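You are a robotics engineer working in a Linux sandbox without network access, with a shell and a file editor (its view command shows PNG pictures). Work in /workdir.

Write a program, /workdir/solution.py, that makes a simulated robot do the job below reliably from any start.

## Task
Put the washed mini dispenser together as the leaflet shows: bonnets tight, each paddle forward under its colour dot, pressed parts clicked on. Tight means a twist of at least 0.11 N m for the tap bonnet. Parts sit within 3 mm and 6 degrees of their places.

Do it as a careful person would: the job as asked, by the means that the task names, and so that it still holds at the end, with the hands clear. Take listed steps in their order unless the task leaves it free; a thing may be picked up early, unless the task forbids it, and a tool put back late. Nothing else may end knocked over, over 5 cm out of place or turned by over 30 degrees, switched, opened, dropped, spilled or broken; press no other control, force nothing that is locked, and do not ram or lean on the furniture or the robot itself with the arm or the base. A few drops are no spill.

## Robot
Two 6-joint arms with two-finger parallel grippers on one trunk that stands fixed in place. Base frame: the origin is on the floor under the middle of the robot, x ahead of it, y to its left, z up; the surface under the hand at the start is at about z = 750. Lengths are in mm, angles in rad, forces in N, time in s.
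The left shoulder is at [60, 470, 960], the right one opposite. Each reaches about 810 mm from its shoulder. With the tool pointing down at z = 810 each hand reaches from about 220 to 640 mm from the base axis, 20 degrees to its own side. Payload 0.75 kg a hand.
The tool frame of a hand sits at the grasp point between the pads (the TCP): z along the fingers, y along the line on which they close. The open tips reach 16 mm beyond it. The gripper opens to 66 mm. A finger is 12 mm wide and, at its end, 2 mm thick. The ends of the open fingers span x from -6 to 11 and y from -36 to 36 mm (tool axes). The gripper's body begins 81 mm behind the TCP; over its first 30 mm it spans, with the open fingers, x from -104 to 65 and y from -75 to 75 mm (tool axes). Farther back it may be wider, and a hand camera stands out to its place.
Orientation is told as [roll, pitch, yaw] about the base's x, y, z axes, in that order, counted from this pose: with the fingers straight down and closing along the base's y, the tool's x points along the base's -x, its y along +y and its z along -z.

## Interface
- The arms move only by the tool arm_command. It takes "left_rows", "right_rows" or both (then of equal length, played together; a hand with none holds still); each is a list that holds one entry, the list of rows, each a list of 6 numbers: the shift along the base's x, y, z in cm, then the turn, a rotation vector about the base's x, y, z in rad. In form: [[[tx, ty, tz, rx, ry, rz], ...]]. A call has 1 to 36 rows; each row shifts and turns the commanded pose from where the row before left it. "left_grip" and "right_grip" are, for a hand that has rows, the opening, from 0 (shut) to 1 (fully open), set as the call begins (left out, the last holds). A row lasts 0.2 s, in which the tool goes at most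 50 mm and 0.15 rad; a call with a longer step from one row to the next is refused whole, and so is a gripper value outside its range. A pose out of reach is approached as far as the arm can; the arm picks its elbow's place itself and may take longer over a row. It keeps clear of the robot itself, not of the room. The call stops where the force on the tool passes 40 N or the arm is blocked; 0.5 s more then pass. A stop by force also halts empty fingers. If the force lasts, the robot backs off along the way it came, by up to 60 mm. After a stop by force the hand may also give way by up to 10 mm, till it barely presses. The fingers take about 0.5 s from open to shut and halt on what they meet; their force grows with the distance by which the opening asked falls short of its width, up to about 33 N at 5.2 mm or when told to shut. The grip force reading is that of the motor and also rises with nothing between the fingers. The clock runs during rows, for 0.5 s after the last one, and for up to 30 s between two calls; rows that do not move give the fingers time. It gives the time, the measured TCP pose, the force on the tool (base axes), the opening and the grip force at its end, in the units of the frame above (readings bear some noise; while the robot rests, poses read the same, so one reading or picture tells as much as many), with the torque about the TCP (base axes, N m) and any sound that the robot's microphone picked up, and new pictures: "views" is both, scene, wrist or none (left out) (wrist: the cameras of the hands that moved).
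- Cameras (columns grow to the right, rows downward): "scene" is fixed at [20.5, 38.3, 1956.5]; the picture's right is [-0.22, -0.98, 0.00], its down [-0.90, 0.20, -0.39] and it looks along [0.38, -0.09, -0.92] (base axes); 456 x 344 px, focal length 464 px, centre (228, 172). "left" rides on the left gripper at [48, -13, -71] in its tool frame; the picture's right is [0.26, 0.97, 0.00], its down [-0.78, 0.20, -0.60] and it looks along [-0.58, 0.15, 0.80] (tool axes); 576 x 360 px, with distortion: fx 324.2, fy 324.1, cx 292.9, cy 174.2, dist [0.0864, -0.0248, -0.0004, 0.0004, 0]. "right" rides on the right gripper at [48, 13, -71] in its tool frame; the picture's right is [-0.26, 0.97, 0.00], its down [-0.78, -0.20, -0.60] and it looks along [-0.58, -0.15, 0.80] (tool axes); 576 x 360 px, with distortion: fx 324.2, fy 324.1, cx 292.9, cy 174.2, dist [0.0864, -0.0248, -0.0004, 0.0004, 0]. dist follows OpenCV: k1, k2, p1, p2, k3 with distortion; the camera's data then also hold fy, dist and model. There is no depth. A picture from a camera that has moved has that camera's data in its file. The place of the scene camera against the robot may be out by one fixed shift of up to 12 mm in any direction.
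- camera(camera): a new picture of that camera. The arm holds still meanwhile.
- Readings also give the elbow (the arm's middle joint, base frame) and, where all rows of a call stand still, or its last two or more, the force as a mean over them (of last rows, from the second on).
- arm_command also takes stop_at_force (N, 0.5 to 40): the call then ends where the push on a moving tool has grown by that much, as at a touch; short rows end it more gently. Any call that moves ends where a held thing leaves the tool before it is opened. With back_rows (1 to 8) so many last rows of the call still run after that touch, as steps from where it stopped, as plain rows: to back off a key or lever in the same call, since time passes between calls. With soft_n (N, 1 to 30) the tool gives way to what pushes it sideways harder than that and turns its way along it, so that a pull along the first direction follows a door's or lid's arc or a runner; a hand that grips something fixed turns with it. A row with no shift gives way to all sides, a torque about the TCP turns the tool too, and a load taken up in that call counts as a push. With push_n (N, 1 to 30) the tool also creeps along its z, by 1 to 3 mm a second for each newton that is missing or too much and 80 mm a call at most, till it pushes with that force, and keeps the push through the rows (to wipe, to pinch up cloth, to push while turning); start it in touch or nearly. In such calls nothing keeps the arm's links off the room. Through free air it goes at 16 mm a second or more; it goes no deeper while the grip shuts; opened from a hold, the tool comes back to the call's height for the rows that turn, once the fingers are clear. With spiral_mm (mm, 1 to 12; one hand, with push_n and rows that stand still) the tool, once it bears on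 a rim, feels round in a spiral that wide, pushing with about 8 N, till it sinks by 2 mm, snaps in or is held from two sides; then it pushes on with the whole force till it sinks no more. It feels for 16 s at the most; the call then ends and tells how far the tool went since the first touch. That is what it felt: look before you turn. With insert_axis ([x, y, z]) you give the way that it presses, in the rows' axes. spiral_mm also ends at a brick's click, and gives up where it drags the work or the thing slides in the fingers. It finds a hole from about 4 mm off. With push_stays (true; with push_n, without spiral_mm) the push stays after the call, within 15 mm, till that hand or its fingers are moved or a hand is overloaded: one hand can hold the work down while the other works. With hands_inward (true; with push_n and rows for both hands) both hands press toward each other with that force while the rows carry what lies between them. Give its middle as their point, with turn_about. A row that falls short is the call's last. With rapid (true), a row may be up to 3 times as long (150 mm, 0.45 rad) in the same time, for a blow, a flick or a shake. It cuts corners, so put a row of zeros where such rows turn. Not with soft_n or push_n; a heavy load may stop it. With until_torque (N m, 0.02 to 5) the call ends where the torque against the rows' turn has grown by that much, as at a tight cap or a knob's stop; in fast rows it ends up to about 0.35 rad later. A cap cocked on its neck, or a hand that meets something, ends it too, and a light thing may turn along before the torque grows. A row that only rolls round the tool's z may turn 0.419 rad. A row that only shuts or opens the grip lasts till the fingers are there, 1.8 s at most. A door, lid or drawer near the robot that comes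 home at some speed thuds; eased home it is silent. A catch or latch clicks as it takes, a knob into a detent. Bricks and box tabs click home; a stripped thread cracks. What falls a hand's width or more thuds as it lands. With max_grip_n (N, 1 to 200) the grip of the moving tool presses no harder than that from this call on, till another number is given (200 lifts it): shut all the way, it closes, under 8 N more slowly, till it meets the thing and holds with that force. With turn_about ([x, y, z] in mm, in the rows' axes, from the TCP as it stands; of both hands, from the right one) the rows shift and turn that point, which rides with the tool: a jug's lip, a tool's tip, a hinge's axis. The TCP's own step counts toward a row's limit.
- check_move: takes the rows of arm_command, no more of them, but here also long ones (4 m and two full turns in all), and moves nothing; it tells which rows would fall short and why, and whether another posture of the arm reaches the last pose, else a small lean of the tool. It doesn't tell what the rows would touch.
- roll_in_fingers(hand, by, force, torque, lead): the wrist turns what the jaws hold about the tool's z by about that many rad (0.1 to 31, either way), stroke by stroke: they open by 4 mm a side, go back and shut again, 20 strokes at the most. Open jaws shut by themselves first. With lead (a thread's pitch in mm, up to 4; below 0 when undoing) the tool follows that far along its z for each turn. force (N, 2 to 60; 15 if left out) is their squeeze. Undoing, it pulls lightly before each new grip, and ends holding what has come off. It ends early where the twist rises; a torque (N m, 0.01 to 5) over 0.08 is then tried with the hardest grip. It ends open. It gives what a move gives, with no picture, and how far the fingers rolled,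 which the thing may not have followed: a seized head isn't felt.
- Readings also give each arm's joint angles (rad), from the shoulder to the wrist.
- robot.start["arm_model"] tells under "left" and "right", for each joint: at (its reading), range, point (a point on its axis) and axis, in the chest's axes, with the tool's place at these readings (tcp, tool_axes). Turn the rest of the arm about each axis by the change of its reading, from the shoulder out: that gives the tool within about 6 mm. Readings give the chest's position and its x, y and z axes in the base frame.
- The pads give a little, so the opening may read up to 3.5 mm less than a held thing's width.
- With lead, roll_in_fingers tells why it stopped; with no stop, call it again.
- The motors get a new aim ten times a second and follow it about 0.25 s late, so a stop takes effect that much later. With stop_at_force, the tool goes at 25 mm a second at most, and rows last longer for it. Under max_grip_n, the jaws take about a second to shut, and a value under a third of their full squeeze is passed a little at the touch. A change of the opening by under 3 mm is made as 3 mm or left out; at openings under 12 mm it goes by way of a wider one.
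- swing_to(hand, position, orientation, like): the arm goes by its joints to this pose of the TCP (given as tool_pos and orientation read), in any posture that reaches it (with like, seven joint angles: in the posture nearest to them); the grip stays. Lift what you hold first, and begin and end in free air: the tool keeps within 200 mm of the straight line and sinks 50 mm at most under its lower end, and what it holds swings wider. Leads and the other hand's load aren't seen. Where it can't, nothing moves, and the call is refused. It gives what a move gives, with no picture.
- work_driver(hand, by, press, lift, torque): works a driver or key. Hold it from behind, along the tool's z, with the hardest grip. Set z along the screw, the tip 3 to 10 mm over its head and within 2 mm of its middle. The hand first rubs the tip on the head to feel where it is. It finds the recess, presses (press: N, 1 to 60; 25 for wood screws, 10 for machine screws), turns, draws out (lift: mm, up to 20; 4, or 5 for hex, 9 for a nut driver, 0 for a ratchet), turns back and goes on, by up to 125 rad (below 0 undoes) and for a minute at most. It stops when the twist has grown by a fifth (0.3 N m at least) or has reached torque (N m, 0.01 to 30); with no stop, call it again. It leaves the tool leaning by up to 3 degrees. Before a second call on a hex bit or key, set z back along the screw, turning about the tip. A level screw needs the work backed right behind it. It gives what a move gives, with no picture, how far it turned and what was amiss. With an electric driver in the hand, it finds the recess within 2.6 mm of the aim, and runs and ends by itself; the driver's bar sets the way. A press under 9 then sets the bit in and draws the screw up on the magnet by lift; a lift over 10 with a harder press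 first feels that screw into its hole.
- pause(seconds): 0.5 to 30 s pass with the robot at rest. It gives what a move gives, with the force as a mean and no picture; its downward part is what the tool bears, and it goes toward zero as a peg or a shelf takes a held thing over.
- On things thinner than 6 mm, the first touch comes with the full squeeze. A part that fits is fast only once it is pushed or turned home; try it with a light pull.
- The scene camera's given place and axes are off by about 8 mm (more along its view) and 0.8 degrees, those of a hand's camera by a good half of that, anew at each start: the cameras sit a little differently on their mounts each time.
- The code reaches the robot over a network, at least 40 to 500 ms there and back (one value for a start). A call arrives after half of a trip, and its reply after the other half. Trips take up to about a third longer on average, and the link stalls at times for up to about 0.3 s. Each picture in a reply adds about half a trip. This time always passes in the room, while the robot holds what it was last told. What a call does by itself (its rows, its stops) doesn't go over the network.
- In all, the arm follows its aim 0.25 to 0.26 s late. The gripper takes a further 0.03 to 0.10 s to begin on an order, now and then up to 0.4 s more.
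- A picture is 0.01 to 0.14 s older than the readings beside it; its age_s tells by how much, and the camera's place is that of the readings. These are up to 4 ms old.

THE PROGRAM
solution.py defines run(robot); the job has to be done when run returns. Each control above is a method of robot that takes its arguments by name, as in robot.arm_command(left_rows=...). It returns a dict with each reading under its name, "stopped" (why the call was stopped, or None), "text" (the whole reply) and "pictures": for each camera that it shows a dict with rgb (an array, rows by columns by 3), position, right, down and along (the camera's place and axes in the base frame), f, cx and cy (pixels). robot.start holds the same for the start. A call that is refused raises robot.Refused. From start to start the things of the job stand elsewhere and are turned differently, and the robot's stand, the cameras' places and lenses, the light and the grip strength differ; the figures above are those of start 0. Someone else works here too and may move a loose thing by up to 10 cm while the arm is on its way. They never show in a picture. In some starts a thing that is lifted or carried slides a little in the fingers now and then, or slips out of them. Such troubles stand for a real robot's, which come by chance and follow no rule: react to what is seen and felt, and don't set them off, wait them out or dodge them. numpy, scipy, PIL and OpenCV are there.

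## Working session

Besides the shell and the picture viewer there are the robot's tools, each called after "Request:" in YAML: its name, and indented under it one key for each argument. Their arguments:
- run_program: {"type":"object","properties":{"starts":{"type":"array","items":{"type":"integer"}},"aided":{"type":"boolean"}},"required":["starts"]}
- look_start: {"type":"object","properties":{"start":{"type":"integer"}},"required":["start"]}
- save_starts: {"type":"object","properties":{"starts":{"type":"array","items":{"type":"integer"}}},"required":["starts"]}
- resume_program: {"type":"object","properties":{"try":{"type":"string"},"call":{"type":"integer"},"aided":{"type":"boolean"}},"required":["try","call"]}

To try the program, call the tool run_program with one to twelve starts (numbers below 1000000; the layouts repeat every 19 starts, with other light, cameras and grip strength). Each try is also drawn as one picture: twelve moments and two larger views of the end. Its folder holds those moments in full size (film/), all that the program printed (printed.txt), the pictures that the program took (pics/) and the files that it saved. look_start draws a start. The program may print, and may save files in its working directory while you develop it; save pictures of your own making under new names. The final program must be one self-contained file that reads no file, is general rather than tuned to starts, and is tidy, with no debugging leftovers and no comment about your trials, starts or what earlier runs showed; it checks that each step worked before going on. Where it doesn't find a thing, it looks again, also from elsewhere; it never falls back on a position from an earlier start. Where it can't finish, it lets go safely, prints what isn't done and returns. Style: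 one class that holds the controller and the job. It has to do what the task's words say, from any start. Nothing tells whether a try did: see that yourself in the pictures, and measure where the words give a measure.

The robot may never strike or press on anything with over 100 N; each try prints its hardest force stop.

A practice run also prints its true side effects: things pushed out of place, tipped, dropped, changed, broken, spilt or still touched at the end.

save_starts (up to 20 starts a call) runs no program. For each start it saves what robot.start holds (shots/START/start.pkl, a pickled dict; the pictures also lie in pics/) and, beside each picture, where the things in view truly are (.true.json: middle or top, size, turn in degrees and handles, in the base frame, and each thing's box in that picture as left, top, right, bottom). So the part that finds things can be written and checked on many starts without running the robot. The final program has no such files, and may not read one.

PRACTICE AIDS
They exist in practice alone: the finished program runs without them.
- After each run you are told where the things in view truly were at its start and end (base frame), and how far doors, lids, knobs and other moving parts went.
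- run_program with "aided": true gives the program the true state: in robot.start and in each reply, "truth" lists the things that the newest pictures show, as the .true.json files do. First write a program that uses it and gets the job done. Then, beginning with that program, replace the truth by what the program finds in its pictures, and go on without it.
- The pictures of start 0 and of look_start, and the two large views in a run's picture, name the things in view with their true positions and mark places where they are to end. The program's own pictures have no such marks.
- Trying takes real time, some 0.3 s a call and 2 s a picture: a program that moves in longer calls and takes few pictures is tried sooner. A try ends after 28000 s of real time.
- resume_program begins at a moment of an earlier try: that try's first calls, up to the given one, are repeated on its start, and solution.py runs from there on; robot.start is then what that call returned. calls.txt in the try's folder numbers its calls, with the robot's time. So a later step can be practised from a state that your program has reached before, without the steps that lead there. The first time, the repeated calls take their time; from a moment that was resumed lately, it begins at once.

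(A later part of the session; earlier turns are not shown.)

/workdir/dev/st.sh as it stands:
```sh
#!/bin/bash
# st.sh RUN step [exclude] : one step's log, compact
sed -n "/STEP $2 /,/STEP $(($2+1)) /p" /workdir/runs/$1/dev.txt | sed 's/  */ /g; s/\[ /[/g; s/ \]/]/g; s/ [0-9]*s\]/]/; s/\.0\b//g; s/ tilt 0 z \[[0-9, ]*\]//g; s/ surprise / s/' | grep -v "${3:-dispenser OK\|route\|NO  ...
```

```bash
cd /workdir; dev/st.sh 044_start313 5 | head -150
```

```text
[243] STEP 5 grille
[243] plan right grille -inf
[243] plan left grille -inf
[243] plan right grille 0.8
[243] plan left grille -inf
[243] plan right grille -inf
[243] plan left grille -inf
[243] plan right grille -inf
[243] plan left grille -inf
[243] plan right grille -inf
[243] plan left grille -inf
[243] plan right grille -inf
[243] plan left grille -inf
[243] plan right grille 0.7
[243] plan left grille -5.5
[243] plan right grille 2.4
[243] plan left grille -4.5
[243] plan right grille -inf
[243] plan left grille -inf
[243] plan right grille -inf
[243] plan left grille -inf
[243] plan right grille -inf
[243] plan left grille -inf
[243] plan right grille -0.1
[243] plan left grille -inf
[243] plan right grille -1.3
[243] plan left grille -inf
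[243] relay right -inf 2.3615278256053616 [-165. 60. 0.] -10
[243] take right grille -1.3 lean 8
[245] pic 63 right grille OK share 0.89 n 487 s2.2 step [1.55 -0.6 0.23 -0.25 0.18 -0.11]
[245] pic 63 right grille OK share 0.88 n 485 s1.2 step [1.57 -0.6 0.23 -0.26 0.15 -0.14]
[245] pic 63 right grille OK share 0.89 n 485 s1.1 step [1.57 -0.6 0.23 -0.26 0.14 -0.14]
[248] at grasp [0.94 -0.04 0.71 0.16 -0.07 -0.55]
[249] width 6.8 33.1
[251] pic 64 right grille OK share 0.94 n 311 s1.3 step [0.28 0.2 1.01 -0.35 0.19 -0.11]
[251] spin merit -2.0315348787144885
[254] >> the right wrist leant on something, up to 15 N
[254] set F [-1.7 -2.6 7.1] w 6.8 q3 1.35 lag [-2. 42. 3. -2. -4. 2.] part [0.93 4.8 15.28 1.29 -0.51 0.09] Tz 0.09 <[299, -32, 771] yaw 80 tilt 1 z [763, 780]> 
[255] >> the right wrist leant on something, up to 21 N
[255] set F [-7. -10.9 10.] w 6.8 q3 1.35 lag [0. 61. 2. -6. -11. -3.] part [1.95 4.87 15.1 1.29 -0.77 0.01] Tz -0.07 <[300, -32, 771] yaw 80 tilt 1 z [762, 780]> 
[256] >> the right wrist leant on something, up to 22 N
[259] pic 65 right grille OK share 0.89 n 454 s2.1 step [-0.44 2.03 -0.73 -0.27 -0.04 -0.74]
[259] pic 65 right grille OK share 0.90 n 455 s1.3 step [-0.44 2.05 -0.78 -0.27 -0.05 -0.75]
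[259] pic 65 right grille OK share 0.89 n 458 s0.5 step [-0.44 2.06 -0.79 -0.29 -0.06 -0.75]
[259] plan right grille 2.4
[259] plan left grille -4
[259] take right grille 2.4 lean 28
[262] pic 66 right grille OK share 0.92 n 483 s3.5 step [0.4 -0.69 -2.96 0.2 0.05 -0.2]
[262] pic 66 right grille OK share 0.92 n 482 s1.9 step [0.4 -0.66 -3.11 0.19 0.03 -0.22]
[262] pic 66 right grille OK share 0.92 n 482 s1.5 step [0.39 -0.66 -3.13 0.19 0.03 -0.22]
[262] pic 66 right spring OK share 0.94 n 18 s1.8 step [1.65 -0.43 2.08 0.2 0.08 -0.21]
[266] at grasp [-0.3 -0.13 -0.95 -0.47 0.03 -0.15]
[267] width 6.8 33.7
[269] pic 67 right grille OK share 0.87 n 356 s0.7 step [-0.19 -0.64 -0.1 -0.1 -0. -0.04]
[269] pic 67 right grille OK share 0.87 n 356 s0.5 step [-0.19 -0.63 -0.09 -0.11 -0. -0.04]
[269] pic 67 right grille OK share 0.87 n 356 s0.2 step [-0.2 -0.64 -0.11 -0.09 -0.01 -0.04]
[269] spin merit 1.7019346730884806
[271] pic 68 right pan OK share 0.57 n 253 s2.4 step [-0.27 -1.08 -0.42 0.05 -0.06 0.29]
[271] pic 68 right grille OK share 0.85 n 354 s0.3 step [0.03 0.01 0.01 -0.08 -0.02 0.04]
[271] pic 68 right grille OK share 0.85 n 354 s0.3 step [0.03 0.02 0.01 -0.11 -0.05 0.05]
[271] pic 68 right grille OK share 0.85 n 354 s0.3 step [0.07 0.01 0. -0.15 -0.12 0.04]
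[271] seen F [4.6 10.2 -4.5] w 6.8 q3 1.77 lag [-1. -24. 4. -3. -3. -7.] part [0.78 -2.66 28.15 -1.58 0.35 -1.07] Tz -0.21 <[372, -97, 810] yaw 87 tilt 3 z [801, 819]> 
[274] pic 69 right pan OK share 0.56 n 238 s2.1 step [-0.27 -0.19 -0.74 -0.04 -0.03 0.09]
[274] pic 69 right grille OK share 0.87 n 355 s0.7 step [0. 0.02 -0.09 0.02 -0.06 0.07]
[274] pic 69 right grille OK share 0.85 n 356 s0.5 step [-0.02 -0.01 -0.21 0.12 -0.13 0.07]
[274] pic 69 right grille OK share 0.87 n 355 s0.3 step [0. 0. -0.21 0.06 -0.17 0.08]
[274] seen F [-0.6 0.6 3.] w 6.8 q3 1.77 lag [-2. 20. -2. -0. -2. -2.] part [0.69 -0.45 11.26 -0.52 -0.12 -0.5] Tz -0.1 <[372, -96, 794] yaw 87 tilt 2 z [786, 802]> 
[276] settled F [-0.5 -0.8 2.9] w 6.8 q3 1.78 lag [-0. 21. -2. 2. -0. 2.] part [-0.19 0.09 9.64 -0.38 -0.1 0.02] Tz -0.1 <[371, -96, 792] yaw 88 tilt 1 z [784, 800]> 
[277] lower 8 0 0 F [-1.6 0. 6.2] w 6.9 q3 1.78 lag [-4. 24. 0. 0. -3. 2.] part [-0.37 1.11 4.23 -0.02 -0.29 0.38] Tz -0.18 <[372, -96, 787] yaw 88 tilt 2 z [777, 797]> 
[278] lower 8 0 0 F [-1.8 0.9 6.8] w 6.9 q3 1.78 lag [-6. 26. -1. 2. -6. 0.] part [-0.45 0.83 3.61 -0.04 -0.2 0.48] Tz -0.21 <[372, -95, 786] yaw 88 tilt 3 z [775, 797]> 
[279] lower 8 2.5 0 F [-1.5 1.4 7.7] w 7 q3 1.78 lag [-6. 25. 2. 7. -2. 0.] part [-0.51 1.31 1.06 -0.04 -0.12 0.84] Tz -0.21 <[372, -96, 784] yaw 88 tilt 5 z [771, 797]> 
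[283] pic 70 right pan OK share 0.56 n 432 s2.1 step [-1.02 0.45 0.5 -0. -0.11 -0.08]
[283] pic 70 right grille NO share 0.47 n 433 s2.4 step [-0.77 -2.01 -0.58 0.05 -0.33 -0.62]
[283] pic 70 right grille OK share 0.94 n 409 s5.2 step [-0.49 -2.17 1.02 -1.69 -3.84 -6.67]
[283] pic 70 right grille OK share 0.93 n 413 s2 step [-0.47 -2.18 1. -1.73 -3.91 -6.72]
[283] misfit grille [-0.52 0.83 -2.43 0.91 7.48 0.06] False <[372, -96, 779] yaw 88 tilt 8 z [762, 797]> <[461, -93, 870] yaw -93>
[283] plan right grille 1.8
[283] plan left grille -5.6
[283] take right grille 1.8 lean 28
[285] pic 71 right grille OK share 0.90 n 408 s2.3 step [-1. -0.17 0.35 -0.03 -0.11 -0.14]
[285] pic 71 right grille OK share 0.91 n 406 s1.5 step [-1.01 -0.17 0.37 -0.02 -0.09 -0.12]
[285] pic 71 right grille OK share 0.91 n 407 s1.5 step [-1.01 -0.17 0.38 -0.02 -0.08 -0.13]
[289] at grasp [0.12 1.1 -0.44 -0.48 -0.19 0.36]
[290] width 7.5 33.6
[292] pic 72 right grille OK share 0.65 n 333 s3.7 step [0.63 0.2 -0.64 1.18 1.92 4.59]
[292] pic 72 right grille OK share 0.64 n 337 s3.1 step [0.6 0.18 -0.7 1.27 1.93 4.6]
[292] pic 72 right grille OK share 0.87 n 354 s2 step [0.7 -1.33 -0.01 0.7 2. 6.09]
[292] spin merit -0.6207650648158234
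[294] pic 73 right pan NO share 0.45 n 259 s3 step [-0.51 -1.41 -0.75 0.11 -0.04 0.06]
[294] pic 73 right grille OK share 0.86 n 352 s0.8 step [0.05 0.02 -0.01 -0.02 0.11 0.15]
[294] pic 73 right grille OK share 0.87 n 352 s0.2 step [0.05 0.01 -0. -0.01 0.12 0.16]
[294] pic 73 right grille OK share 0.87 n 351 s0.1 step [0.05 0.01 -0.02 -0. 0.11 0.16]
[294] seen F [4. 10. -4.7] w 6.9 q3 1.80 lag [-5. -21. 6. -8. -6. -1.] part [-1.9 -1.01 29.02 -1.36 -0.16 -1.12] Tz -0.14 <[370, -97, 812] yaw 87 tilt 2 z [803, 820]> 
[297] pic 74 right pan NO share 0.54 n 253 s3.2 step [-0.67 -0.95 -1.06 0.02 -0.11 0.2]
[297] pic 74 right grille OK share 0.88 n 351 s1.8 step [0.08 -0.01 -0.07 0.13 0.12 0.27]
[297] pic 74 right grille OK share 0.89 n 353 s0.5 step [0.08 -0.03 -0.12 0.21 0.13 0.27]
[297] pic 74 right grille OK share 0.89 n 352 s0.2 step [0.1 -0.04 -0.12 0.19 0.1 0.27]
[297] seen F [-0.4 3.6 3.2] w 6.9 q3 1.80 lag [-1. 21. -1. 0. -1. -3.] part [0.4 -0.24 12.05 -0.7 -0.58 -0.31] Tz -0.13 <[373, -96, 795] yaw 88 tilt 2 z [787, 803]> 
[298] settled F [-0.6 1.7 2.8] w 6.9 q3 1.80 lag [-0. 18. 0. -0. -1. -2.] part [-0.31 0.26 8.72 -0.49 -0.63 -0.22] Tz -0.08 <[372, -96, 792] yaw 88 tilt 1 z [784, 800]> 
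[299] lower 8 0 0 F [-2.4 -1.7 8.6] w 6.9 q3 1.80 lag [-5. 28. -1. 4. -5. 0.] part [0.29 1.17 5.36 -0.36 -0.85 0.14] Tz -0.21 <[373, -95, 789] yaw 88 tilt 1 z [780, 797]> 
[300] lower 8 0 0 F [-2.6 -2.6 9.4] w 6.9 q3 1.80 lag [0. 31. 0. -4. -4. 2.] part [0.62 1.67 5.56 -0.47 -0.85 0.42] Tz -0.25 <[373, -95, 789] yaw 88 tilt 2 z [780, 797]> 
[301] lower 8 2.5 0 F [-2.3 -2.6 9.7] w 6.9 q3 1.80 lag [-1. 34. 3. 2. 2. 3.] part [0.82 2.56 5.23 -0.62 -0.73 0.88] Tz -0.01 <[374, -94, 789] yaw 88 tilt 2 z [780, 797]> 
[302] lower 8 2 [2.84 -1.64 0.] F [-3.6 -3.1 10.4] w 6.9 q3 1.80 lag [-9. 33. 2. -1. -2. 7.] part [0.89 1.78 5.02 -0.53 -0.5 1.01] Tz 0.06 <[374, -94, 789] yaw 89 tilt 2 z [780, 798]> 
[303] lower 8 2 [-0. -3.27 0.] F [-0.8 -1. 6.2] w 6.9 q3 1.80 lag [-0. 33. 2. 7. 7. 3.] part [1.12 -0.49 5.05 -0.59 0.09 0.9] Tz 0.17 <[374, -96, 789] yaw 89 tilt 2 z [779, 798]> 
[304] lower 8 2 [-2.84 -1.64 0.] F [-0.5 -2.1 4.1] w 6.9 q3 1.80 lag [4. 28. 2. -0. -1. 14.] part [-1.99 -1.73 2.66 -0.49 1.23 1.65] Tz 0.16 <[371, -97, 786] yaw 90 tilt 4 z [775, 798]> 
[305] lower 8 2.5 0 F [-2.9 0.3 7.4] w 7 q3 1.80 lag [-8. 27. 2. 4. -12. 2.] part [-1.39 -0.09 1.78 -0.46 0.86 2.01] Tz -0.21 <[371, -97, 785] yaw 89 tilt 4 z [773, 798]> 
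[309] pic 75 right pan OK share 0.58 n 419 s2 step [-0.7 -0.62 0.23 0.15 -0.15 0.01]
[309] pic 75 right grille NO share 0.50 n 430 s1.6 step [-0.52 -1.22 0.48 -0.21 0.07 -0.18]
[309] pic 75 right grille NO share 0.50 n 424 s2 step [-0.49 -1.23 -1.27 0.09 -1.91 -2.04]
[309] pic 75 right grille OK share 0.84 n 438 s2.1 step [0.33 -0.14 4.26 -2.26 -3.92 -6.69]
[309] misfit grille [1.73 -1.96 -1.97 0.07 7.52 1.29] False <[371, -97, 779] yaw 89 tilt 9 z [762, 797]> <[461, -93, 870] yaw -93>
[309] plan right grille 1.1
[309] plan left grille -6.1
[309] take right grille 1.1 lean 31
[311] pic 76 right grille OK share 0.79 n 420 s0.7 step [-0.1 -0.24 0.03 0.05 -0.06 -0.07]
[311] pic 76 right grille OK share 0.89 n 399 s1.7 step [-0.79 -1.44 -2.81 0.23 0.1 -0.26]
[311] pic 76 right grille OK share 0.91 n 398 s1.1 step [-0.79 -1.43 -2.83 0.22 0.1 -0.26]
[314] at grasp [0.33 0.26 -0.43 0.25 0.4 -0.04]
[315] width 7.4 32.7
[317] pic 77 right grille OK share 0.86 n 360 s4.3 step [0.98 -0.07 0.21 0.68 1.52 5.6]
[317] pic 77 right grille OK share 0.86 n 359 s3.5 step [0.99 -0.07 0.22 0.65 1.51 5.6]
[317] pic 77 right grille OK share 0.86 n 361 s1.8 step [1. -0.07 0.24 0.63 1.5 5.6]
[317] spin merit -1.332371261306836
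[319] pic 78 right pan OK share 0.59 n 279 s2.6 step [-0.84 -0.9 -0.08 0.08 -0.16 0.1]
[319] pic 78 right grille OK share 0.84 n 359 s1.1 step [0.04 -0.01 -0.01 0.07 0.14 0.19]
[319] pic 78 right grille OK share 0.84 n 358 s0.3 step [0.05 -0.01 0.02 0.07 0.17 0.21]
[319] pic 78 right grille OK share 0.85 n 358 s0.1 step [0.04 -0.01 0.01 0.08 0.19 0.2]
[319] seen F [3.4 9.6 -3.7] w 6.9 q3 1.83 lag [-4. -21. 3. 1. -4. -1.] part [-0.65 -1.18 29.53 -2.12 0.15 -0.58] Tz -0.13 <[371, -98, 811] yaw 87 tilt 3 z [802, 820]> 
[322] pic 79 right pan OK share 0.71 n 221 s3.3 step [0.46 0.13 0.64 -0.03 -0.01 0.35]
[322] pic 79 right grille OK share 0.84 n 358 s1.8 step [0.08 0.01 -0.06 0.17 0.13 0.26]
[322] pic 79 right grille OK share 0.84 n 360 s0.4 step [0.08 -0.02 -0.12 0.27 0.14 0.27]
[322] pic 79 right grille OK share 0.85 n 356 s0.1 step [0.08 -0.02 -0.13 0.29 0.13 0.26]
[322] seen F [-0.7 1.5 4.2] w 6.9 q3 1.83 lag [-3. 20. -0. 0. -4. -2.] part [-0.84 -0.38 11.89 -0.49 -0.26 0.02] Tz -0.11 <[372, -97, 794] yaw 88 tilt 1 z [786, 801]> 
[324] settled F [0.5 0.7 0.1] w 6.9 q3 1.83 lag [-0. 7. -1. 0. 0. -1.] part [-0.39 -0.25 8.77 0.06 -0.9 -0.35] Tz 0.07 <[372, -97, 791] yaw 88 tilt 1 z [783, 799]> 
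[325] lower 8 0 0 F [-3.4 -5.3 10.] w 6.9 q3 1.83 lag [-6. 27. 0. 15. -4. -3.] part [1.14 2.46 6.19 -0.07 -1.31 0.48] Tz 0 <[374, -95, 789] yaw 88 tilt 1 z [781, 797]> 
[326] lower 8 0 0 F [-3.5 -7.1 10.3] w 6.9 q3 1.83 lag [-2. 29. 1. 6. -3. 0.] part [1.25 2.61 5.97 -0.3 -1.05 0.74] Tz 0.02 <[374, -95, 789] yaw 88 tilt 1 z [781, 797]> 
[327] lower 8 2.5 0 F [-0.6 -1.3 12.3] w 6.9 q3 1.83 lag [0. 35. 2. 12. -0. -4.] part [1.85 2.76 6.3 -0.47 -1.1 0.73] Tz -0.16 <[375, -94, 789] yaw 88 tilt 2 z [781, 797]> 
[328] lower 8 2 [2.84 -1.64 0.] F [-3.8 -2.2 10.7] w 6.9 q3 1.83 lag [-7. 35. 2. 4. 6. 4.] part [2.02 2.66 5.95 -0.53 -0.92 1.] Tz 0.06 <[375, -94, 789] yaw 88 tilt 2 z [780, 797]> 
[329] lower 8 2 [-0. -3.27 0.] F [-2.7 -4.3 9.6] w 6.9 q3 1.82 lag [0. 32. 4. 12. 1. -4.] part [1.4 -0.12 5.9 -1.18 0.38 0.93] Tz 0.23 <[374, -97, 789] yaw 89 tilt 3 z [779, 798]> 
[330] lower 8 2 [-2.84 -1.64 0.] F [0.3 -3. 10.] w 6.9 q3 1.82 lag [8. 33. 2. 6. 7. 2.] part [0.45 -0.24 5.4 -1.36 0.82 1.28] Tz -0.03 <[374, -97, 789] yaw 89 tilt 4 z [779, 799]> 
[331] lower 8 2 [-2.84 1.64 0.] F [-1.7 -3.9 11.8] w 6.9 q3 1.82 lag [8. 33. 2. 3. -14. 0.] part [0.68 -0.65 5.52 -1.42 0.92 1.26] Tz -0.23 <[373, -97, 789] yaw 89 tilt 4 z [779, 799]> 
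[332] lower 8 2 [0. 3.27 0.] F [-3.6 -1.1 14.4] w 6.9 q3 1.82 lag [-5. 31. 2. 7. -13. -3.] part [0.92 3.22 4.91 -1.29 0.01 1.78] Tz -0.35 <[374, -94, 789] yaw 89 tilt 4 z [778, 799]> 
[333] lower 8 5 0 F [-3.1 -2.4 13.9] w 7 q3 1.82 lag [0. 38. 4. 12. 9. 1.] part [1.1 3.52 5.03 -1.35 0.01 1.93] Tz 0.16 <[374, -93, 789] yaw 89 tilt 5 z [778, 800]> 
[334] lower 8 2 [2.84 1.64 0.] F [-5.3 -1.6 12.5] w 7 q3 1.82 lag [-8. 32. 2. 4. -9. 0.] part [2.01 3.45 5.11 -1.39 -0.05 1.96] Tz -0.25 <[374, -93, 789] yaw 89 tilt 5 z [778, 800]> 
[335] lower 8 7.5 0 F [-0.7 -2.3 14.6] w 6.9 q3 1.82 lag [3. 43. 9. 12. 5. -1.] part [1.71 3.23 5.32 -1.71 0.4 2.08] Tz 0.04 <[374, -94, 789] yaw 89 tilt 6 z [777, 801]> 
[336] spin merit -0.05177922573280336
[338] pic 80 right pan OK share 0.58 n 277 s2 step [-0.37 -0.67 -0.15 0.1 -0.1 0.13]
[338] pic 80 right grille OK share 0.70 n 354 s4.3 step [0.23 1.16 -0.11 -2.2 0.42 0.21]
[338] pic 80 right grille OK share 0.89 n 349 s1.4 step [0.32 1.64 0.11 -3.9 0.65 0.4]
[338] pic 80 right grille OK share 0.89 n 349 s0.5 step [0.29 1.64 0.12 -3.9 0.7 0.41]
```

```bash
cd /workdir; sed -n 1,184p src/b_mod.py; grep -n "def state_of" -A25 dev/*.py | head -60
```

```text
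def finger(width, side, grown=0.0):
    """One finger in the tool's frame, with the jaws this far apart."""
    tip = np.array([[-1, 0, 15.7], [8.8, 0, 15.7], [8.8, 2.1, 15.7], [-1, 2.1, 15.7]])
    root = np.array([[-29, 7.6, -62], [20, 7.6, -62], [24.5, 35.5, -62], [-29, 35.5, -62]])
    back = root - [0, 0, 19]
    rings = np.array([np.tile(back.mean(0), (4, 1)), back, root, tip, np.tile(tip.mean(0), (4, 1))])
    rings = (rings + grown * np.array([[-1, -1, 1], [1, -1, 1], [1, 1, 1], [-1, 1, 1]]) + [0, width / 2, 0]) * [1, side, 1]
    return loft(rings[:, ::side])


def finger_edges(width):
    """The edges of the fingers that stand out against the room, as a model."""
    lines = np.array([[[-1.5, 0.14, 14.3], [-17, 4.36, -28.6]], [[0.5, 0, 15.7], [7.3, 0, 15.7]],
                      [[9.1, 2.7, 14.3], [14.9, 15.1, -14.6]]]) + [0, width / 2, 0]
    lines = np.concatenate([lines, lines * [1, -1, 1]])
    edges = np.concatenate([lines, np.tile([0.0, 0.0, -1.0], (6, 2, 1))], 1)
    return Record(faces=np.zeros((0, 3, 3)), edges=edges, sharp=np.ones(6, bool))


FACING = (0, -np.pi / 2, 0)  # turns a solid's axis toward the front of the dispenser
TANK = np.array([39.5, 0.0, 229.0])
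PEG = np.array([39.5, 0.0, 164.5])
BOSS = np.array([99.0, -75.7, 238.8])
TAPS = {"red": np.array([-90.8, 48.15, 167.9]), "blue": np.array([-90.8, -48.15, 167.9])}
DOTS = {colour: np.array([-45.0, tap[1], 206.2]) for colour, tap in TAPS.items()}
SLAT = 10.93  # from one slat of the grille to the next
UNSEEN = {"marks": (), "contour": False}


def line(start, end, normal):
    """A lone edge that shows from one side."""
    return Record(faces=np.zeros((0, 3, 3)), edges=np.array([[start, end, normal, normal]], float), sharp=np.ones(1, bool))


def dispenser_model():
    """Its origin is on the table under its middle; x runs from its front to its back."""
    solids = [
        lathe([(0, 0), (24, 0, 60, 76), (24, 223, 60, 76), (17, 229, 61, 76), (61.8, 229), (61.8, 160), (54, 152),
               (6.2, 152), (6.2, PEG[2]), (0, PEG[2])], TANK * [1, 1, 0], sides=64, marks=(4,), contour=False),
        lathe([(0, -9), (4.4, -9), (4.4, 0), (0, 0)], BOSS, **UNSEEN),
        block((-125.5, -83, 0), (-44, 83, 7), **UNSEEN), block((-60, -86, 0), (-44, 86, 30), **UNSEEN),
        line((-44.6, -69, 183.3), (-44.6, 69, 183.3), (-1, 0, 0))]
    for tap, dot in zip(TAPS.values(), DOTS.values()):
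        side = np.sign(tap[1])
        solids += [
            lathe([(0, -52), (4.5, -52), (6, -39), (13.1, -35), (13.1, 0), (9.6, 0), (9.6, -18), (0, -18)], tap,
                  marks=(5,), contour=False),
            lathe([(13.12, -32), (13.12, -19.2), (13.12, -1)], tap, marks=(1,)),
            line((-44.6, side * 70.45, 120), (-44.6, side * 70.45, 182), (-1, 0, 0)),
            lathe([(0, 0), (15, 0), (15, 3), (9, 3), (9, 36), (0, 36)], (-44, tap[1], 142), FACING, **UNSEEN),
            lathe([(0, -0.3), (6.95, -0.3), (6.95, 0), (0, 0)], dot, FACING, marks=(2,), contour=False),
            block((-123, side * 79.7 - 3, 0), (-60, side * 79.7 + 3, 16), **UNSEEN)]
    return model(*solids, spacing=4.0)


def surroundings_model():
    """Room to keep out of, behind the trays: the leaflet and the wall, from where the dispenser first stands."""
    leaning = [[(115, y, 0), (300, y, 0), (300, y, 280), (285, y, 280)] for y in (-120, -620)]
    return model(loft(np.array(leaning), **UNSEEN), block((235, -120, 0), (245, 620, 450), **UNSEEN), spacing=12.0)


def paddle_model():
    """The hub stands on the origin and the blade slopes down along -x."""
    half = np.array([(-8.3, 7.0), (-24.7, 13.8), (-41.7, 13.7), (-46, 10.6), (-47.9, 6.3)])
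    rim = np.r_[half, half[::-1] * [1, -1]]
    top = np.c_[rim, 20.05 + 0.347 * rim[:, 0]]
    low = top - 3 * UP
    blade = np.array([np.tile(low.mean(0), (10, 1)), low, top, np.tile(top.mean(0), (10, 1))])
    return model(lathe([(0, 0.2), (8.9, 0.2), (8.9, 17.35), (6.5, 19.9), (0, 19.9)], marks=(3,)),
                 loft(blade, marks=(2,), contour=False), spacing=2.0)


def kind(shape, tint, probes, hold, width, turns=0, floor=0.0, squash=1.0, grain=1e-4):
    """A kind of part.

    tint is its colour, as the logs of red and blue over green; probes are points where that and its grain show.
    hold is the point that the fingertips pinch, and width how thick the part is there. turns tells how many times
    it looks the same in a full turn (0 for round ones), floor how high it lies over a tray, and squash how a grip
    flattens it.
    """
    edges = shape.edges * ([[1, squash, 1]] * 2 + [[squash, 1, squash]] * 2)
    pinched = Record(**{**vars(shape), "faces": shape.faces * [1, squash, 1], "edges": edges})
    return Record(shape=shape, pinched=pinched, tint=np.array(tint), probes=np.array(probes, float),
                  hold=np.array(hold, float), width=width, turns=turns, floor=floor, grain=grain)


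def upright(*heights):
    return [(0, 0, z) for z in heights]


KINDS = {
    "baffle": kind(
        model(lathe([(0, 17.4), (47.6, 17.4), (47.6, 19.8), (9, 19.8), (9, 34), (8, 35), (0, 35)], sides=48, marks=(3, 5)),
              lathe([(0, 0), (43, 0), (43, 17.4), (0, 17.4)], **UNSEEN)),
        (-0.5, 0.42), ring(36, 20, sides=8), (0, 0, 28.5), 18.0, floor=-1.0),
    "collar": kind(
        model(lathe([(0, 0.5), (32.5, 0.5), (58, 30), (58, 39.6), (77.8, 39.6), (77.8, 41.9), (74.6, 47.1), (59.8, 47.9),
                     (56.2, 44.3), (55.3, 31), (30.9, 4.2), (9.8, 4.2), (9.8, 21.2), (0, 21.2)],
                    sides=48, marks=(7, 9, 10, 12))),
        (0, 0), np.r_[ring(67, 47, sides=8), upright(21)], (0, 0, 15), 19.6),
    "spike": kind(
        model(lathe([(0, 0.5), (13.5, 0.5), (13.5, 15.9), (12.2, 16.9), (8.55, 16.9), (8.55, 27), (7.45, 33), (4.8, 37.5),
                     (2.5, 39), (0, 39)], marks=(2, 3, 4)), spacing=2.0),
        (0.04, -0.15), upright(8, 15, 22, 30), (0, 0, 24), 17.1),
    "filter": kind(
        model(lathe([(0, 0.2), (10, 0.2), (10, 18.5), (8.5, 19.6), (6.55, 19.9), (0, 19.9)], marks=(4,)), spacing=2.0),
        (-0.52, -0.46), ring(8, 3, sides=6), (0, 0, 14), 20.0),
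    "pan": kind(
        model(lathe([(0, 1), (6, 1, 21.4, 67.6), (7.5, 3, 21.4, 67.6), (7.5, 23.6, 21.4, 67.6), (4.75, 23.6, 21.4, 67.6),
                     (4.75, 4, 21.4, 67.6), (0, 4)], sides=16, marks=(4,)),
              *[line((-23, side * 65.5, 18.5), (23, side * 65.5, 18.5), (0, -side, 0.1)) for side in (1, -1)]),
        (0, 0), ring(0, 15, 14, 58, sides=4).tolist() + upright(15), (27.5, 0, 15), 2.8, turns=2),
    "grille": kind(
        model(block((-20.2, -3.94, 0.75), (20.2, 3.94, 13.2), marks=(2,)),
              *[block((x - 1.85, -69.9, 0.45), (x + 1.85, 69.9, 3.55), marks=()) for x in (-22.35, 22.35)],
              *[block((-21.5, y - 3.11, 0.75), (21.5, y + 3.11, 3.42), marks=())
                for y in np.outer([-1, 1], 12.26 + SLAT * np.arange(6)).flat]),
        (-0.03, 0.05), ring(0, 3, 22, 50, sides=4).tolist() + upright(10), (-14, 0, 10), 7.4, turns=2, floor=8.0),
    "plunger": kind(
        model(lathe([(0, 1), (8.1, 1), (8.9, 2), (8.9, 13.5), (8.1, 14.3), (3, 14.3), (3, 51.3), (2.3, 52), (0, 52)],
                    marks=(5,)), spacing=2.0),
        (0.11, -0.42), upright(2, 4, 6), (0, 0, 42), 6.0, squash=0.7),
    "spring": kind(
        model(lathe([(0, 1.3), (6.05, 1.3), (6.05, 16.7), (4.7, 16.7), (4.7, 2), (0, 2)], marks=()), spacing=2.0),
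        (-0.07, -0.02), np.r_[ring(4, 4, sides=4), ring(4, 13, sides=4)], (0, 0, 13), 13.0, grain=0.09),
    "bonnet": kind(
        model(lathe([(0, 0.4), (16.5, 0.4), (16.5, 24.7), (15.3, 26), (3.8, 26), (3.8, 10), (0, 10)],
                    marks=(2, 4)), spacing=2.0),
        (0, 0), np.r_[ring(10, 26, sides=4), upright(5)], (0, 0, 17), 33.0),
    **{colour + " paddle": kind(
        paddle_model(), tint, [(0, 0, 15), (-20, 0, 13), (-40, 7, 7), (-40, -7, 7)], (0, 0, 13.5), 17.8, turns=1)
       for colour, tint in (("red", (0.8, 0.09)), ("blue", (-0.36, 0.52)))},
}

PINCH = np.array([3.5, 0.0, 13.0])  # where the fingertips meet a part, in the tool's frame
HUB = np.array([3.0, 0.0, 13.0])  # the same for a part that they turn
HEEL, TOE = np.array([7.0, 0.0, 15.7]), np.array([-1.0, 0.0, 15.7])  # where shut, leaning fingers press down and ahead
THREAD, PITCH = 6.0, 2.0  # how far a bonnet goes down its thread, and how far in a turn
STROKE_STEP = 8 * DEG
TIGHT = 0.14  # N m; the twist of a tight bonnet, with a margin
ASKEW = 4.5 * DEG  # how far a fitted part may be turned from its seat
PUSHES = (6, 13, 18, 22, 26, 30)
SQUEEZE = {"spring": 8, "bonnet": 26}
LEANS = np.array([0, 8, 15, 21, 25, 28, 31, 34, 38, 45]) * DEG

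# The share of their outline that has to show of parts that show much of it in a false pose, too
LEAST = {"grille": 0.7, "red paddle": 0.75, "blue paddle": 0.75}
# How strong the edges have to be of parts whose colour and size don't tell them from a bare table
CLEAR = {"bonnet": 0.42, "spike": 0.38, "plunger": 0.38}
# How much less a match may move the parts whose outlines can't tell every way to move
LEEWAY = {"spring": 0.25, "pan": np.array([0.8, 0.6, 0.5, 0.7, 0.25, 0.5])}
# How a later touch may shift a fitted part
PLAY = {"pan": 5 * np.eye(6)[0], "red paddle": 0.3 * np.eye(6)[5], "blue paddle": 0.3 * np.eye(6)[5]}

# Views of the dispenser (spot, distance, slope, swing), and spots round it where its parts lie
VIEWS = {"right": [((-30, 0, 200), 250, 55, 15), ((-70, 0, 170), 220, 30, -45), ((-70, 0, 170), 220, 45, 15),
                   ((-70, 0, 150), 230, 60, -30)],
         "left": [((-30, 0, 200), 280, 40, 0), ((-70, 0, 170), 240, 30, 35), ((-70, 0, 170), 250, 50, -10)]}
OVERVIEWS = [((-80, 0, 90), 270, 35, -20), ((-10, 0, 200), 260, 55, 10)]
SPOTS = {"right": [(20, -290, 10), (-110, -260, 10), (-110, -380, 10), (-170, -260, 10), (-110, -220, 10), (50, -380, 10),
                   (50, -220, 10), (-30, -260, 10), (10, -380, 10), (-170, -60, 0), (-170, 50, 0), (-60, -480, 0)],
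         "left": [(-100, 270, 10), (-60, 390, 10), (50, 420, 10), (50, 270, 10), (-130, 400, 10), (-30, 260, 10),
                  (-140, 340, 10), (50, 220, 10), (120, 330, 10), (-30, 500, 0), (-30, 180, 0), (-180, 200, 0)]}
TRAYS = model(block((-200, 143, 0), (110, 450, 12)), block((-205, -440, 0), (105, -128, 12)), spacing=6.0).points
TANK_REACH = 640.0  # how far from its shoulder the hand can work down in the tank


def opening(part):
    """How wide the fingers go down round a part."""
    return max(part.kind.width + 15, 24)


def hand_points(width):
    """Points on the fingers and on the rest of the hand, in the tool's frame."""
    fingers = FINGER_POINTS + [0, width / 2, 0]
    return np.vstack([fingers, fingers * [1, -1, 1], PALM_POINTS])


FINGER_POINTS = np.vstack([surface(finger(0, 1).faces, 7.0), [p for p in surface(finger(0, 1).faces, 3.0) if p[2] > -8]])
PALM_POINTS = model(block((-20, -75, -108), (28, 75, -81)), block((-104, -25, -140), (-20, 25, -84)),
                    block((-35, -28, -215), (25, 28, -108)), spacing=10.0).points
CAMERA_POINTS = model(block((-8, -8, -17), (8, 8, 0)), spacing=6.0).points
dev/cp.py:6:    def state_of(s,*a): pass
dev/cp.py-7-def load_cp(name):
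dev/cp.py-8-    j=Off.__new__(Off); vars(j).update(Loader(open('/workdir/runs/'+name+'.pkl','rb')).load())
dev/cp.py-9-    for p in j.parts: p.kind = KINDS[p.name]; p.shape = p.kind.pinched if p.parent in (j.left, j.right) else p.kind.shape
dev/cp.py-10-    j.dispenser.shape = dispenser_model()
dev/cp.py-11-    return j
--
dev/devkit.py:59:    def state_of(s, tag, arm, part=None, goal=None):
dev/devkit.py-60-        r = s.reply
dev/devkit.py-61-        s.log(tag, 'F', np.array(r[arm.name + '_contact_force']), 'w', arm.width, 'q3 %.2f' % arm.joints[2], 'lag', ((arm.aim - command(arm.joints)) * 1e3).round(),
dev/devkit.py-62-              *(['part', (s.misfit(part, goal) if isinstance(goal, Record) else step_to(goal, s.where(part))) * DG] if part else []), 'Tz', r[arm.name + '_torque'][2], s.true(part.name, s.where(part)[:3, 3]) if part else '', '')
dev/devkit.py-63-
dev/devkit.py-64-    def true(s, name, near=None):
dev/devkit.py-65-        L = [t for t in s.reply.get('truth') or [] if name in t['name']]
dev/devkit.py-66-        if near is not None: L = sorted(L, key=lambda t: norm(t['centre'] - near))[:1]
dev/devkit.py-67-        return ' '.join(f"<{t['centre']} yaw {t.get('yaw')} tilt {t.get('tilt')} z {t.get('foot_top_z')}>" for t in L)
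dev/devkit.py-68-
dev/devkit.py-69-    def checkpoint(s, name):
dev/devkit.py-70-        d = {k: v for k, v in vars(s).items() if k not in ('robot', 'pics', 'lines', 't0', 'last_fit')}
dev/devkit.py-71-        pickle.dump(d, open(f'cp_{s.robot.n}.pkl', 'wb')); s.log('CHECKPOINT', name, s.robot.n)
dev/devkit.py-72-
dev/devkit.py-73-    def do_step(s, seat):
dev/devkit.py-74-        k = [q is seat for q in s.steps].index(True); s.tag = seat.name; s.log('STEP', k, s.tag)
dev/devkit.py-75-        ok = super().do_step(seat)
dev/devkit.py-76-        if ok: s.checkpoint(f'done {k} {s.tag}')
dev/devkit.py-77-        else: s.log('FAILED', k); print('FAILED', k, s.tag)
dev/devkit.py-78-        return ok
dev/devkit.py-79-
dev/devkit.py-80-    def dump(s):
dev/devkit.py-81-        pickle.dump(dict(pics=s.pics, calls=s.robot.calls, start=s.robot.start), open('log.pkl', 'wb'))
dev/devkit.py-82-
dev/devkit.py-83-
dev/devkit.py-84-def run(robot):
--
dev/dry.py:34:    def state_of(s,*a): pass
dev/dry.py-35-    def true(s,*a): return ''
dev/dry.py-36-    def checkpoint(s,*a): pass
dev/dry.py-37-    def take_view(s,arm): return Record(arm=arm,tint=np.zeros((2,2,2)),smooth=np.arange(12.).reshape(2,2,3))
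dev/dry.py-38-    def snap(s,arm,grip=None):
dev/dry.py-39-        if grip is not None: arm.width=grip
dev/dry.py-40-        s.calls+=1; return s.take_view(arm)
dev/dry.py-41-    def observe(s,view,thing,*a,**k): return True
dev/dry.py-42-    def track(s,*a,**k): return True
dev/dry.py-43-    def review(s,view,things): return []
dev/dry.py-44-    def shown(s,*a): return 0
dev/dry.py-45-    def spot_dispenser(s,view): s.put(s.dispenser,s.D,np.ones(6)); return True
dev/dry.py-46-    def search(s,view,part): s.put(part,s.seen[part.number],np.ones(6)); return True
dev/dry.py-47-    def adapt(s,*a): pass
dev/dry.py-48-    def send(s,arm,steps,grip=None,**o):
dev/dry.py-49-        s.calls+=1; s.rows+=len(steps); a=np.array(steps); assert norm(a[:,:3],axis=1).max()<50 and norm(a[:,3:],axis=1).max()<.15
dev/dry.py-50-        if grip is not None:
dev/dry.py-51-            near=[p for p in s.parts if p.anchor is not None and norm(carried(s.where(p),[p.kind.hold,p.kind.hold*[-1,-1,1]])-carried(s.where(arm),PINCH),axis=1).min()<9]
dev/dry.py-52-            arm.width=max(grip,max(p.kind.width for p in near)-1 if near else 0)
dev/dry.py-53-        if getattr(s,'part',None): s.reply[arm.name+'_torque']=[0,0,.4*(s.misfit(*s.part)[2]<0.01 and grip==0)]
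dev/dry.py-54-        return True
dev/dry.py-55-    def follow(s,arm,path,force=None,**o):
dev/dry.py-56-        r=super().follow(arm,path,force,**o); arm.joints=np.array(path[-1]); return r
dev/dry.py-57-    def screw(s,part,seat):
dev/dry.py-58-        s.reply['stopped']=None; s.reply['right_torque']=s.reply['left_torque']=[0,0,0]; s.part=(part,seat); super().screw(part,seat); s.part=None
dev/dry.py-59-    def calibrate_camera(s,arm): s.park(arm)
```

```bash
cd /workdir; for r in runs/044_* runs/043_* ; do r=$(basename $r); echo "== $r"; sed -n "/STEP 4 /,/STEP 5 /p" runs/$r/dev.txt | grep "misfit pan" | tail -1 | sed 's/  */ /g' | cut -c1-200; sed -n "/STEP 5 /,/STEP 6 /p" runs/$r/dev.txt | awk '/settled/{print; getline; print} /misfit grille/{print}' | sed 's/  */ /g; s/F \[.*part//; s/Tz [^<]*//' | cut -c1-150; done
```

```text
== 044_start308
[221 956s] misfit pan [ 3.98 -1.18 -1.82 -1.07 0.11 0.02] True <[465.0, -145.0, 770.0] yaw -89.0 tilt 0 z [758.0, 782.0]> <[554.0, -144.0, 870.0] yaw -89.0 tilt 0 z [750.0, 989.0]>
[252 1110s] settled  [ 0.22 -0.01 10.12 -1.26 -0.27 0.02] <[467.0, -148.0, 791.0] yaw 90.0 tilt 1 z [783.0, 798.0]> 
[253 1116s] lower 8 0 0  [ 0.76 1.27 6.48 -1.11 -0.6 0.47] <[468.0, -147.0, 788.0] yaw 90.0 tilt 2 z [780.0, 796.0]> 
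[263 1155s] misfit grille [-1.86 -0.68 5.67 -7.05 -0.29 0.02] False <[466.0, -148.0, 786.0] yaw 90.0 tilt 7 z [776.0, 796.0]> <[554.0, -144.0, 870.0] 
[304 1325s] settled  [-0.18 1.06 8.84 -0.27 -0.18 0.37] <[462.0, -146.0, 791.0] yaw 91.0 tilt 0 z [784.0, 798.0]> 
[305 1329s] lower 8 0 0  [-0.64 0.48 1. 0.02 -0.15 0.43] <[461.0, -147.0, 783.0] yaw 91.0 tilt 0 z [776.0, 790.0]> 
[309 1344s] misfit grille [-1.32 1.31 0.94 -0.13 -0.06 0.19] False <[461.0, -145.0, 783.0] yaw 91.0 tilt 0 z [776.0, 790.0]> <[554.0, -144.0, 870.0] y
== 044_start313
[243 1126s] misfit pan [-1.27 -1.1 0.44 -0.76 0.58 -0.38] False <[373.0, -93.0, 770.0] yaw -91.0 tilt 0 z [758.0, 782.0]> <[462.0, -96.0, 870.0] yaw -91.0 tilt 0 z [750.0, 989.0]>
[276 1322s] settled  [-0.19 0.09 9.64 -0.38 -0.1 0.02] <[371.0, -96.0, 792.0] yaw 88.0 tilt 1 z [784.0, 800.0]> 
[277 1327s] lower 8 0 0  [-0.37 1.11 4.23 -0.02 -0.29 0.38] <[372.0, -96.0, 787.0] yaw 88.0 tilt 2 z [777.0, 797.0]> 
[283 1349s] misfit grille [-0.52 0.83 -2.43 0.91 7.48 0.06] False <[372.0, -96.0, 779.0] yaw 88.0 tilt 8 z [762.0, 797.0]> <[461.0, -93.0, 870.0] yaw 
[298 1399s] settled  [-0.31 0.26 8.72 -0.49 -0.63 -0.22] <[372.0, -96.0, 792.0] yaw 88.0 tilt 1 z [784.0, 800.0]> 
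[299 1403s] lower 8 0 0  [ 0.29 1.17 5.36 -0.36 -0.85 0.14] <[373.0, -95.0, 789.0] yaw 88.0 tilt 1 z [780.0, 797.0]> 
[309 1435s] misfit grille [ 1.73 -1.96 -1.97 0.07 7.52 1.29] False <[371.0, -97.0, 779.0] yaw 89.0 tilt 9 z [762.0, 797.0]> <[461.0, -93.0, 870.0] yaw
[324 1493s] settled  [-0.39 -0.25 8.77 0.06 -0.9 -0.35] <[372.0, -97.0, 791.0] yaw 88.0 tilt 1 z [783.0, 799.0]> 
[325 1499s] lower 8 0 0  [ 1.14 2.46 6.19 -0.07 -1.31 0.48] <[374.0, -95.0, 789.0] yaw 88.0 tilt 1 z [781.0, 797.0]> 
[343 1585s] settled  [-0.05 0.35 9.63 -0.79 -0.16 0.05] <[372.0, -96.0, 792.0] yaw 88.0 tilt 2 z [785.0, 800.0]> 
[344 1590s] lower 8 0 0  [ 0.16 1.94 5.2 -0.63 -0.33 0.64] <[373.0, -95.0, 788.0] yaw 88.0 tilt 2 z [779.0, 797.0]> 
[352 1620s] misfit grille [-1.2 -1.21 -1.9 0.49 7.8 1.36] False <[371.0, -96.0, 779.0] yaw 89.0 tilt 8 z [762.0, 797.0]> <[461.0, -93.0, 870.0] yaw -9
[367 1682s] settled  [-0.4 -0.32 8.74 -0.74 -0.03 -0.05] <[371.0, -97.0, 791.0] yaw 88.0 tilt 1 z [783.0, 799.0]> 
[368 1688s] lower 8 0 0  [-0.52 0.72 3.48 -0.42 -0.12 0.48] <[371.0, -96.0, 786.0] yaw 88.0 tilt 3 z [775.0, 797.0]> 
[375 1715s] misfit grille [ 0.38 0.39 -2.6 0.57 7.68 0.12] False <[372.0, -96.0, 779.0] yaw 88.0 tilt 8 z [762.0, 796.0]> <[461.0, -93.0, 870.0] yaw -
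[390 1773s] settled  [-0.65 -0.09 8.76 -0.66 0.03 0.7 ] <[372.0, -96.0, 792.0] yaw 88.0 tilt 1 z [784.0, 799.0]> 
[391 1779s] lower 8 0 0  [ 0.14 2.83 5.78 -0.56 -0.52 1.46] <[373.0, -95.0, 788.0] yaw 89.0 tilt 1 z [780.0, 797.0]> 
[401 1823s] misfit grille [-0.89 -1.19 -2.2 0.53 7.87 0.98] False <[371.0, -96.0, 779.0] yaw 89.0 tilt 8 z [762.0, 797.0]> <[461.0, -93.0, 870.0] yaw 
[419 1910s] settled  [-0.63 -0.04 7.08 0.49 -0.18 0.03] <[373.0, -93.0, 789.0] yaw 88.0 tilt 0 z [782.0, 796.0]> 
[420 1915s] lower 8 0 0  [ 2.78 -2. 7.59 0.07 0.3 -0.43] <[375.0, -95.0, 789.0] yaw 88.0 tilt 1 z [781.0, 796.0]> 
[441 2009s] settled  [ 0.57 1.49 6.26 0.1 -0.6 -0.28] <[372.0, -91.0, 790.0] yaw 88.0 tilt 1 z [781.0, 798.0]> 
[442 2018s] lower 8 0 0  [ 0.08 -0.7 0.36 0.49 -0.17 -0.54] <[372.0, -92.0, 783.0] yaw 88.0 tilt 0 z [776.0, 790.0]> 
[446 2035s] misfit grille [ 0.98 -0.03 0.67 0.26 -0.05 -0.68] False <[373.0, -92.0, 783.0] yaw 87.0 tilt 0 z [776.0, 790.0]> <[461.0, -93.0, 870.0] ya
== 044_start315
[223 976s] misfit pan [-1.25 0.93 0.06 -0.7 0.01 0.26] True <[362.0, -91.0, 770.0] yaw -90.0 tilt 0 z [758.0, 782.0]> <[451.0, -90.0, 870.0] yaw -90.0 tilt 0 z [750.0, 989.0]>
[255 1142s] settled  [-0.37 -0.33 9.08 -0.63 0.02 -0.18] <[361.0, -91.0, 792.0] yaw -90.0 tilt 1 z [784.0, 800.0]> 
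[256 1147s] lower 8 0 0  [-1.02 0.9 1.73 0.15 -0.39 0.08] <[361.0, -91.0, 784.0] yaw -90.0 tilt 1 z [776.0, 792.0]> 
[260 1160s] misfit grille [-1.27 -0.5 -0.14 0.25 0.19 0.18] False <[361.0, -91.0, 783.0] yaw -90.0 tilt 0 z [776.0, 790.0]> <[451.0, -90.0, 870.0] yaw
== 044_start318
[233 961s] misfit pan [ 0.26 1.82 1.71 -0.68 -4.15 0.39] True <[460.0, -91.0, 774.0] yaw -90.0 tilt 3 z [758.0, 791.0]> <[549.0, -91.0, 870.0] yaw -90.0 tilt 0 z [750.0, 989.0]>
[266 1111s] settled  [-0.22 0.05 8.92 -0.46 1.45 0.49] <[461.0, -92.0, 795.0] yaw -89.0 tilt 2 z [786.0, 805.0]> 
[267 1118s] lower 8 0 0  [ 1.27 2.71 6.6 -0.49 0.43 0.81] <[463.0, -89.0, 794.0] yaw -89.0 tilt 4 z [782.0, 805.0]> 
[275 1146s] misfit grille [ 3.01 -3.64 -2.46 -0.86 3.25 0.37] False <[461.0, -94.0, 783.0] yaw -89.0 tilt 0 z [776.0, 790.0]> <[549.0, -91.0, 870.0] y
[291 1203s] settled  [-0.05 0.34 9.3 -0.49 0.04 0.4 ] <[461.0, -92.0, 795.0] yaw -90.0 tilt 3 z [784.0, 806.0]> 
[292 1207s] lower 8 0 0  [-0.23 -0.01 2.64 0.05 -0.09 0.63] <[461.0, -93.0, 788.0] yaw -89.0 tilt 3 z [777.0, 799.0]> 
[297 1221s] misfit grille [-0.31 -1. -2.27 -0.46 3.02 0.75] False <[460.0, -93.0, 783.0] yaw -89.0 tilt 0 z [776.0, 790.0]> <[549.0, -91.0, 870.0] yaw
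== 044_start320
[208 1037s] misfit pan [-0.81 0.47 -0.2 -0.43 0.12 0.17] True <[362.0, -40.0, 770.0] yaw -90.0 tilt 0 z [758.0, 782.0]> <[451.0, -40.0, 870.0] yaw -90.0 tilt 0 z [750.0, 989.0]>
[265 1324s] settled  [-0.4 0.59 8.94 0.14 -0.14 0.03] <[361.0, -39.0, 791.0] yaw -90.0 tilt 0 z [784.0, 798.0]> 
[266 1328s] lower 8 0 0  [-0.33 0.19 0.98 0.39 0.07 0.19] <[362.0, -39.0, 783.0] yaw -90.0 tilt 1 z [776.0, 791.0]> 
[270 1344s] misfit grille [-0.04 0.33 0.68 -0.21 -0.39 -0.1 ] False <[361.0, -40.0, 783.0] yaw -90.0 tilt 0 z [776.0, 790.0]> <[451.0, -40.0, 870.0] y
== 044_start321
[179 868s] misfit pan [-0.85 0.09 0.12 -0.57 -0.1 0.17] True <[377.0, 0.0, 770.0] yaw -89.0 tilt 0 z [758.0, 782.0]> <[466.0, 1.0, 870.0] yaw -89.0 tilt 0 z [750.0, 989.0]>
[232 1159s] settled  [ 0.08 -0. 8.43 -0.63 0.11 0.15] <[376.0, 0.0, 791.0] yaw -89.0 tilt 0 z [784.0, 798.0]> 
[233 1166s] lower 8 0 0  [ 0.52 2.35 4.01 -0.59 -0.14 0.28] <[377.0, 2.0, 786.0] yaw -89.0 tilt 2 z [776.0, 796.0]> 
[241 1202s] misfit grille [-0.12 -0.88 0.73 -0.47 0.02 -0.14] False <[377.0, -1.0, 783.0] yaw -90.0 tilt 0 z [776.0, 790.0]> <[466.0, 1.0, 870.0] yaw 
== 043_start320
```

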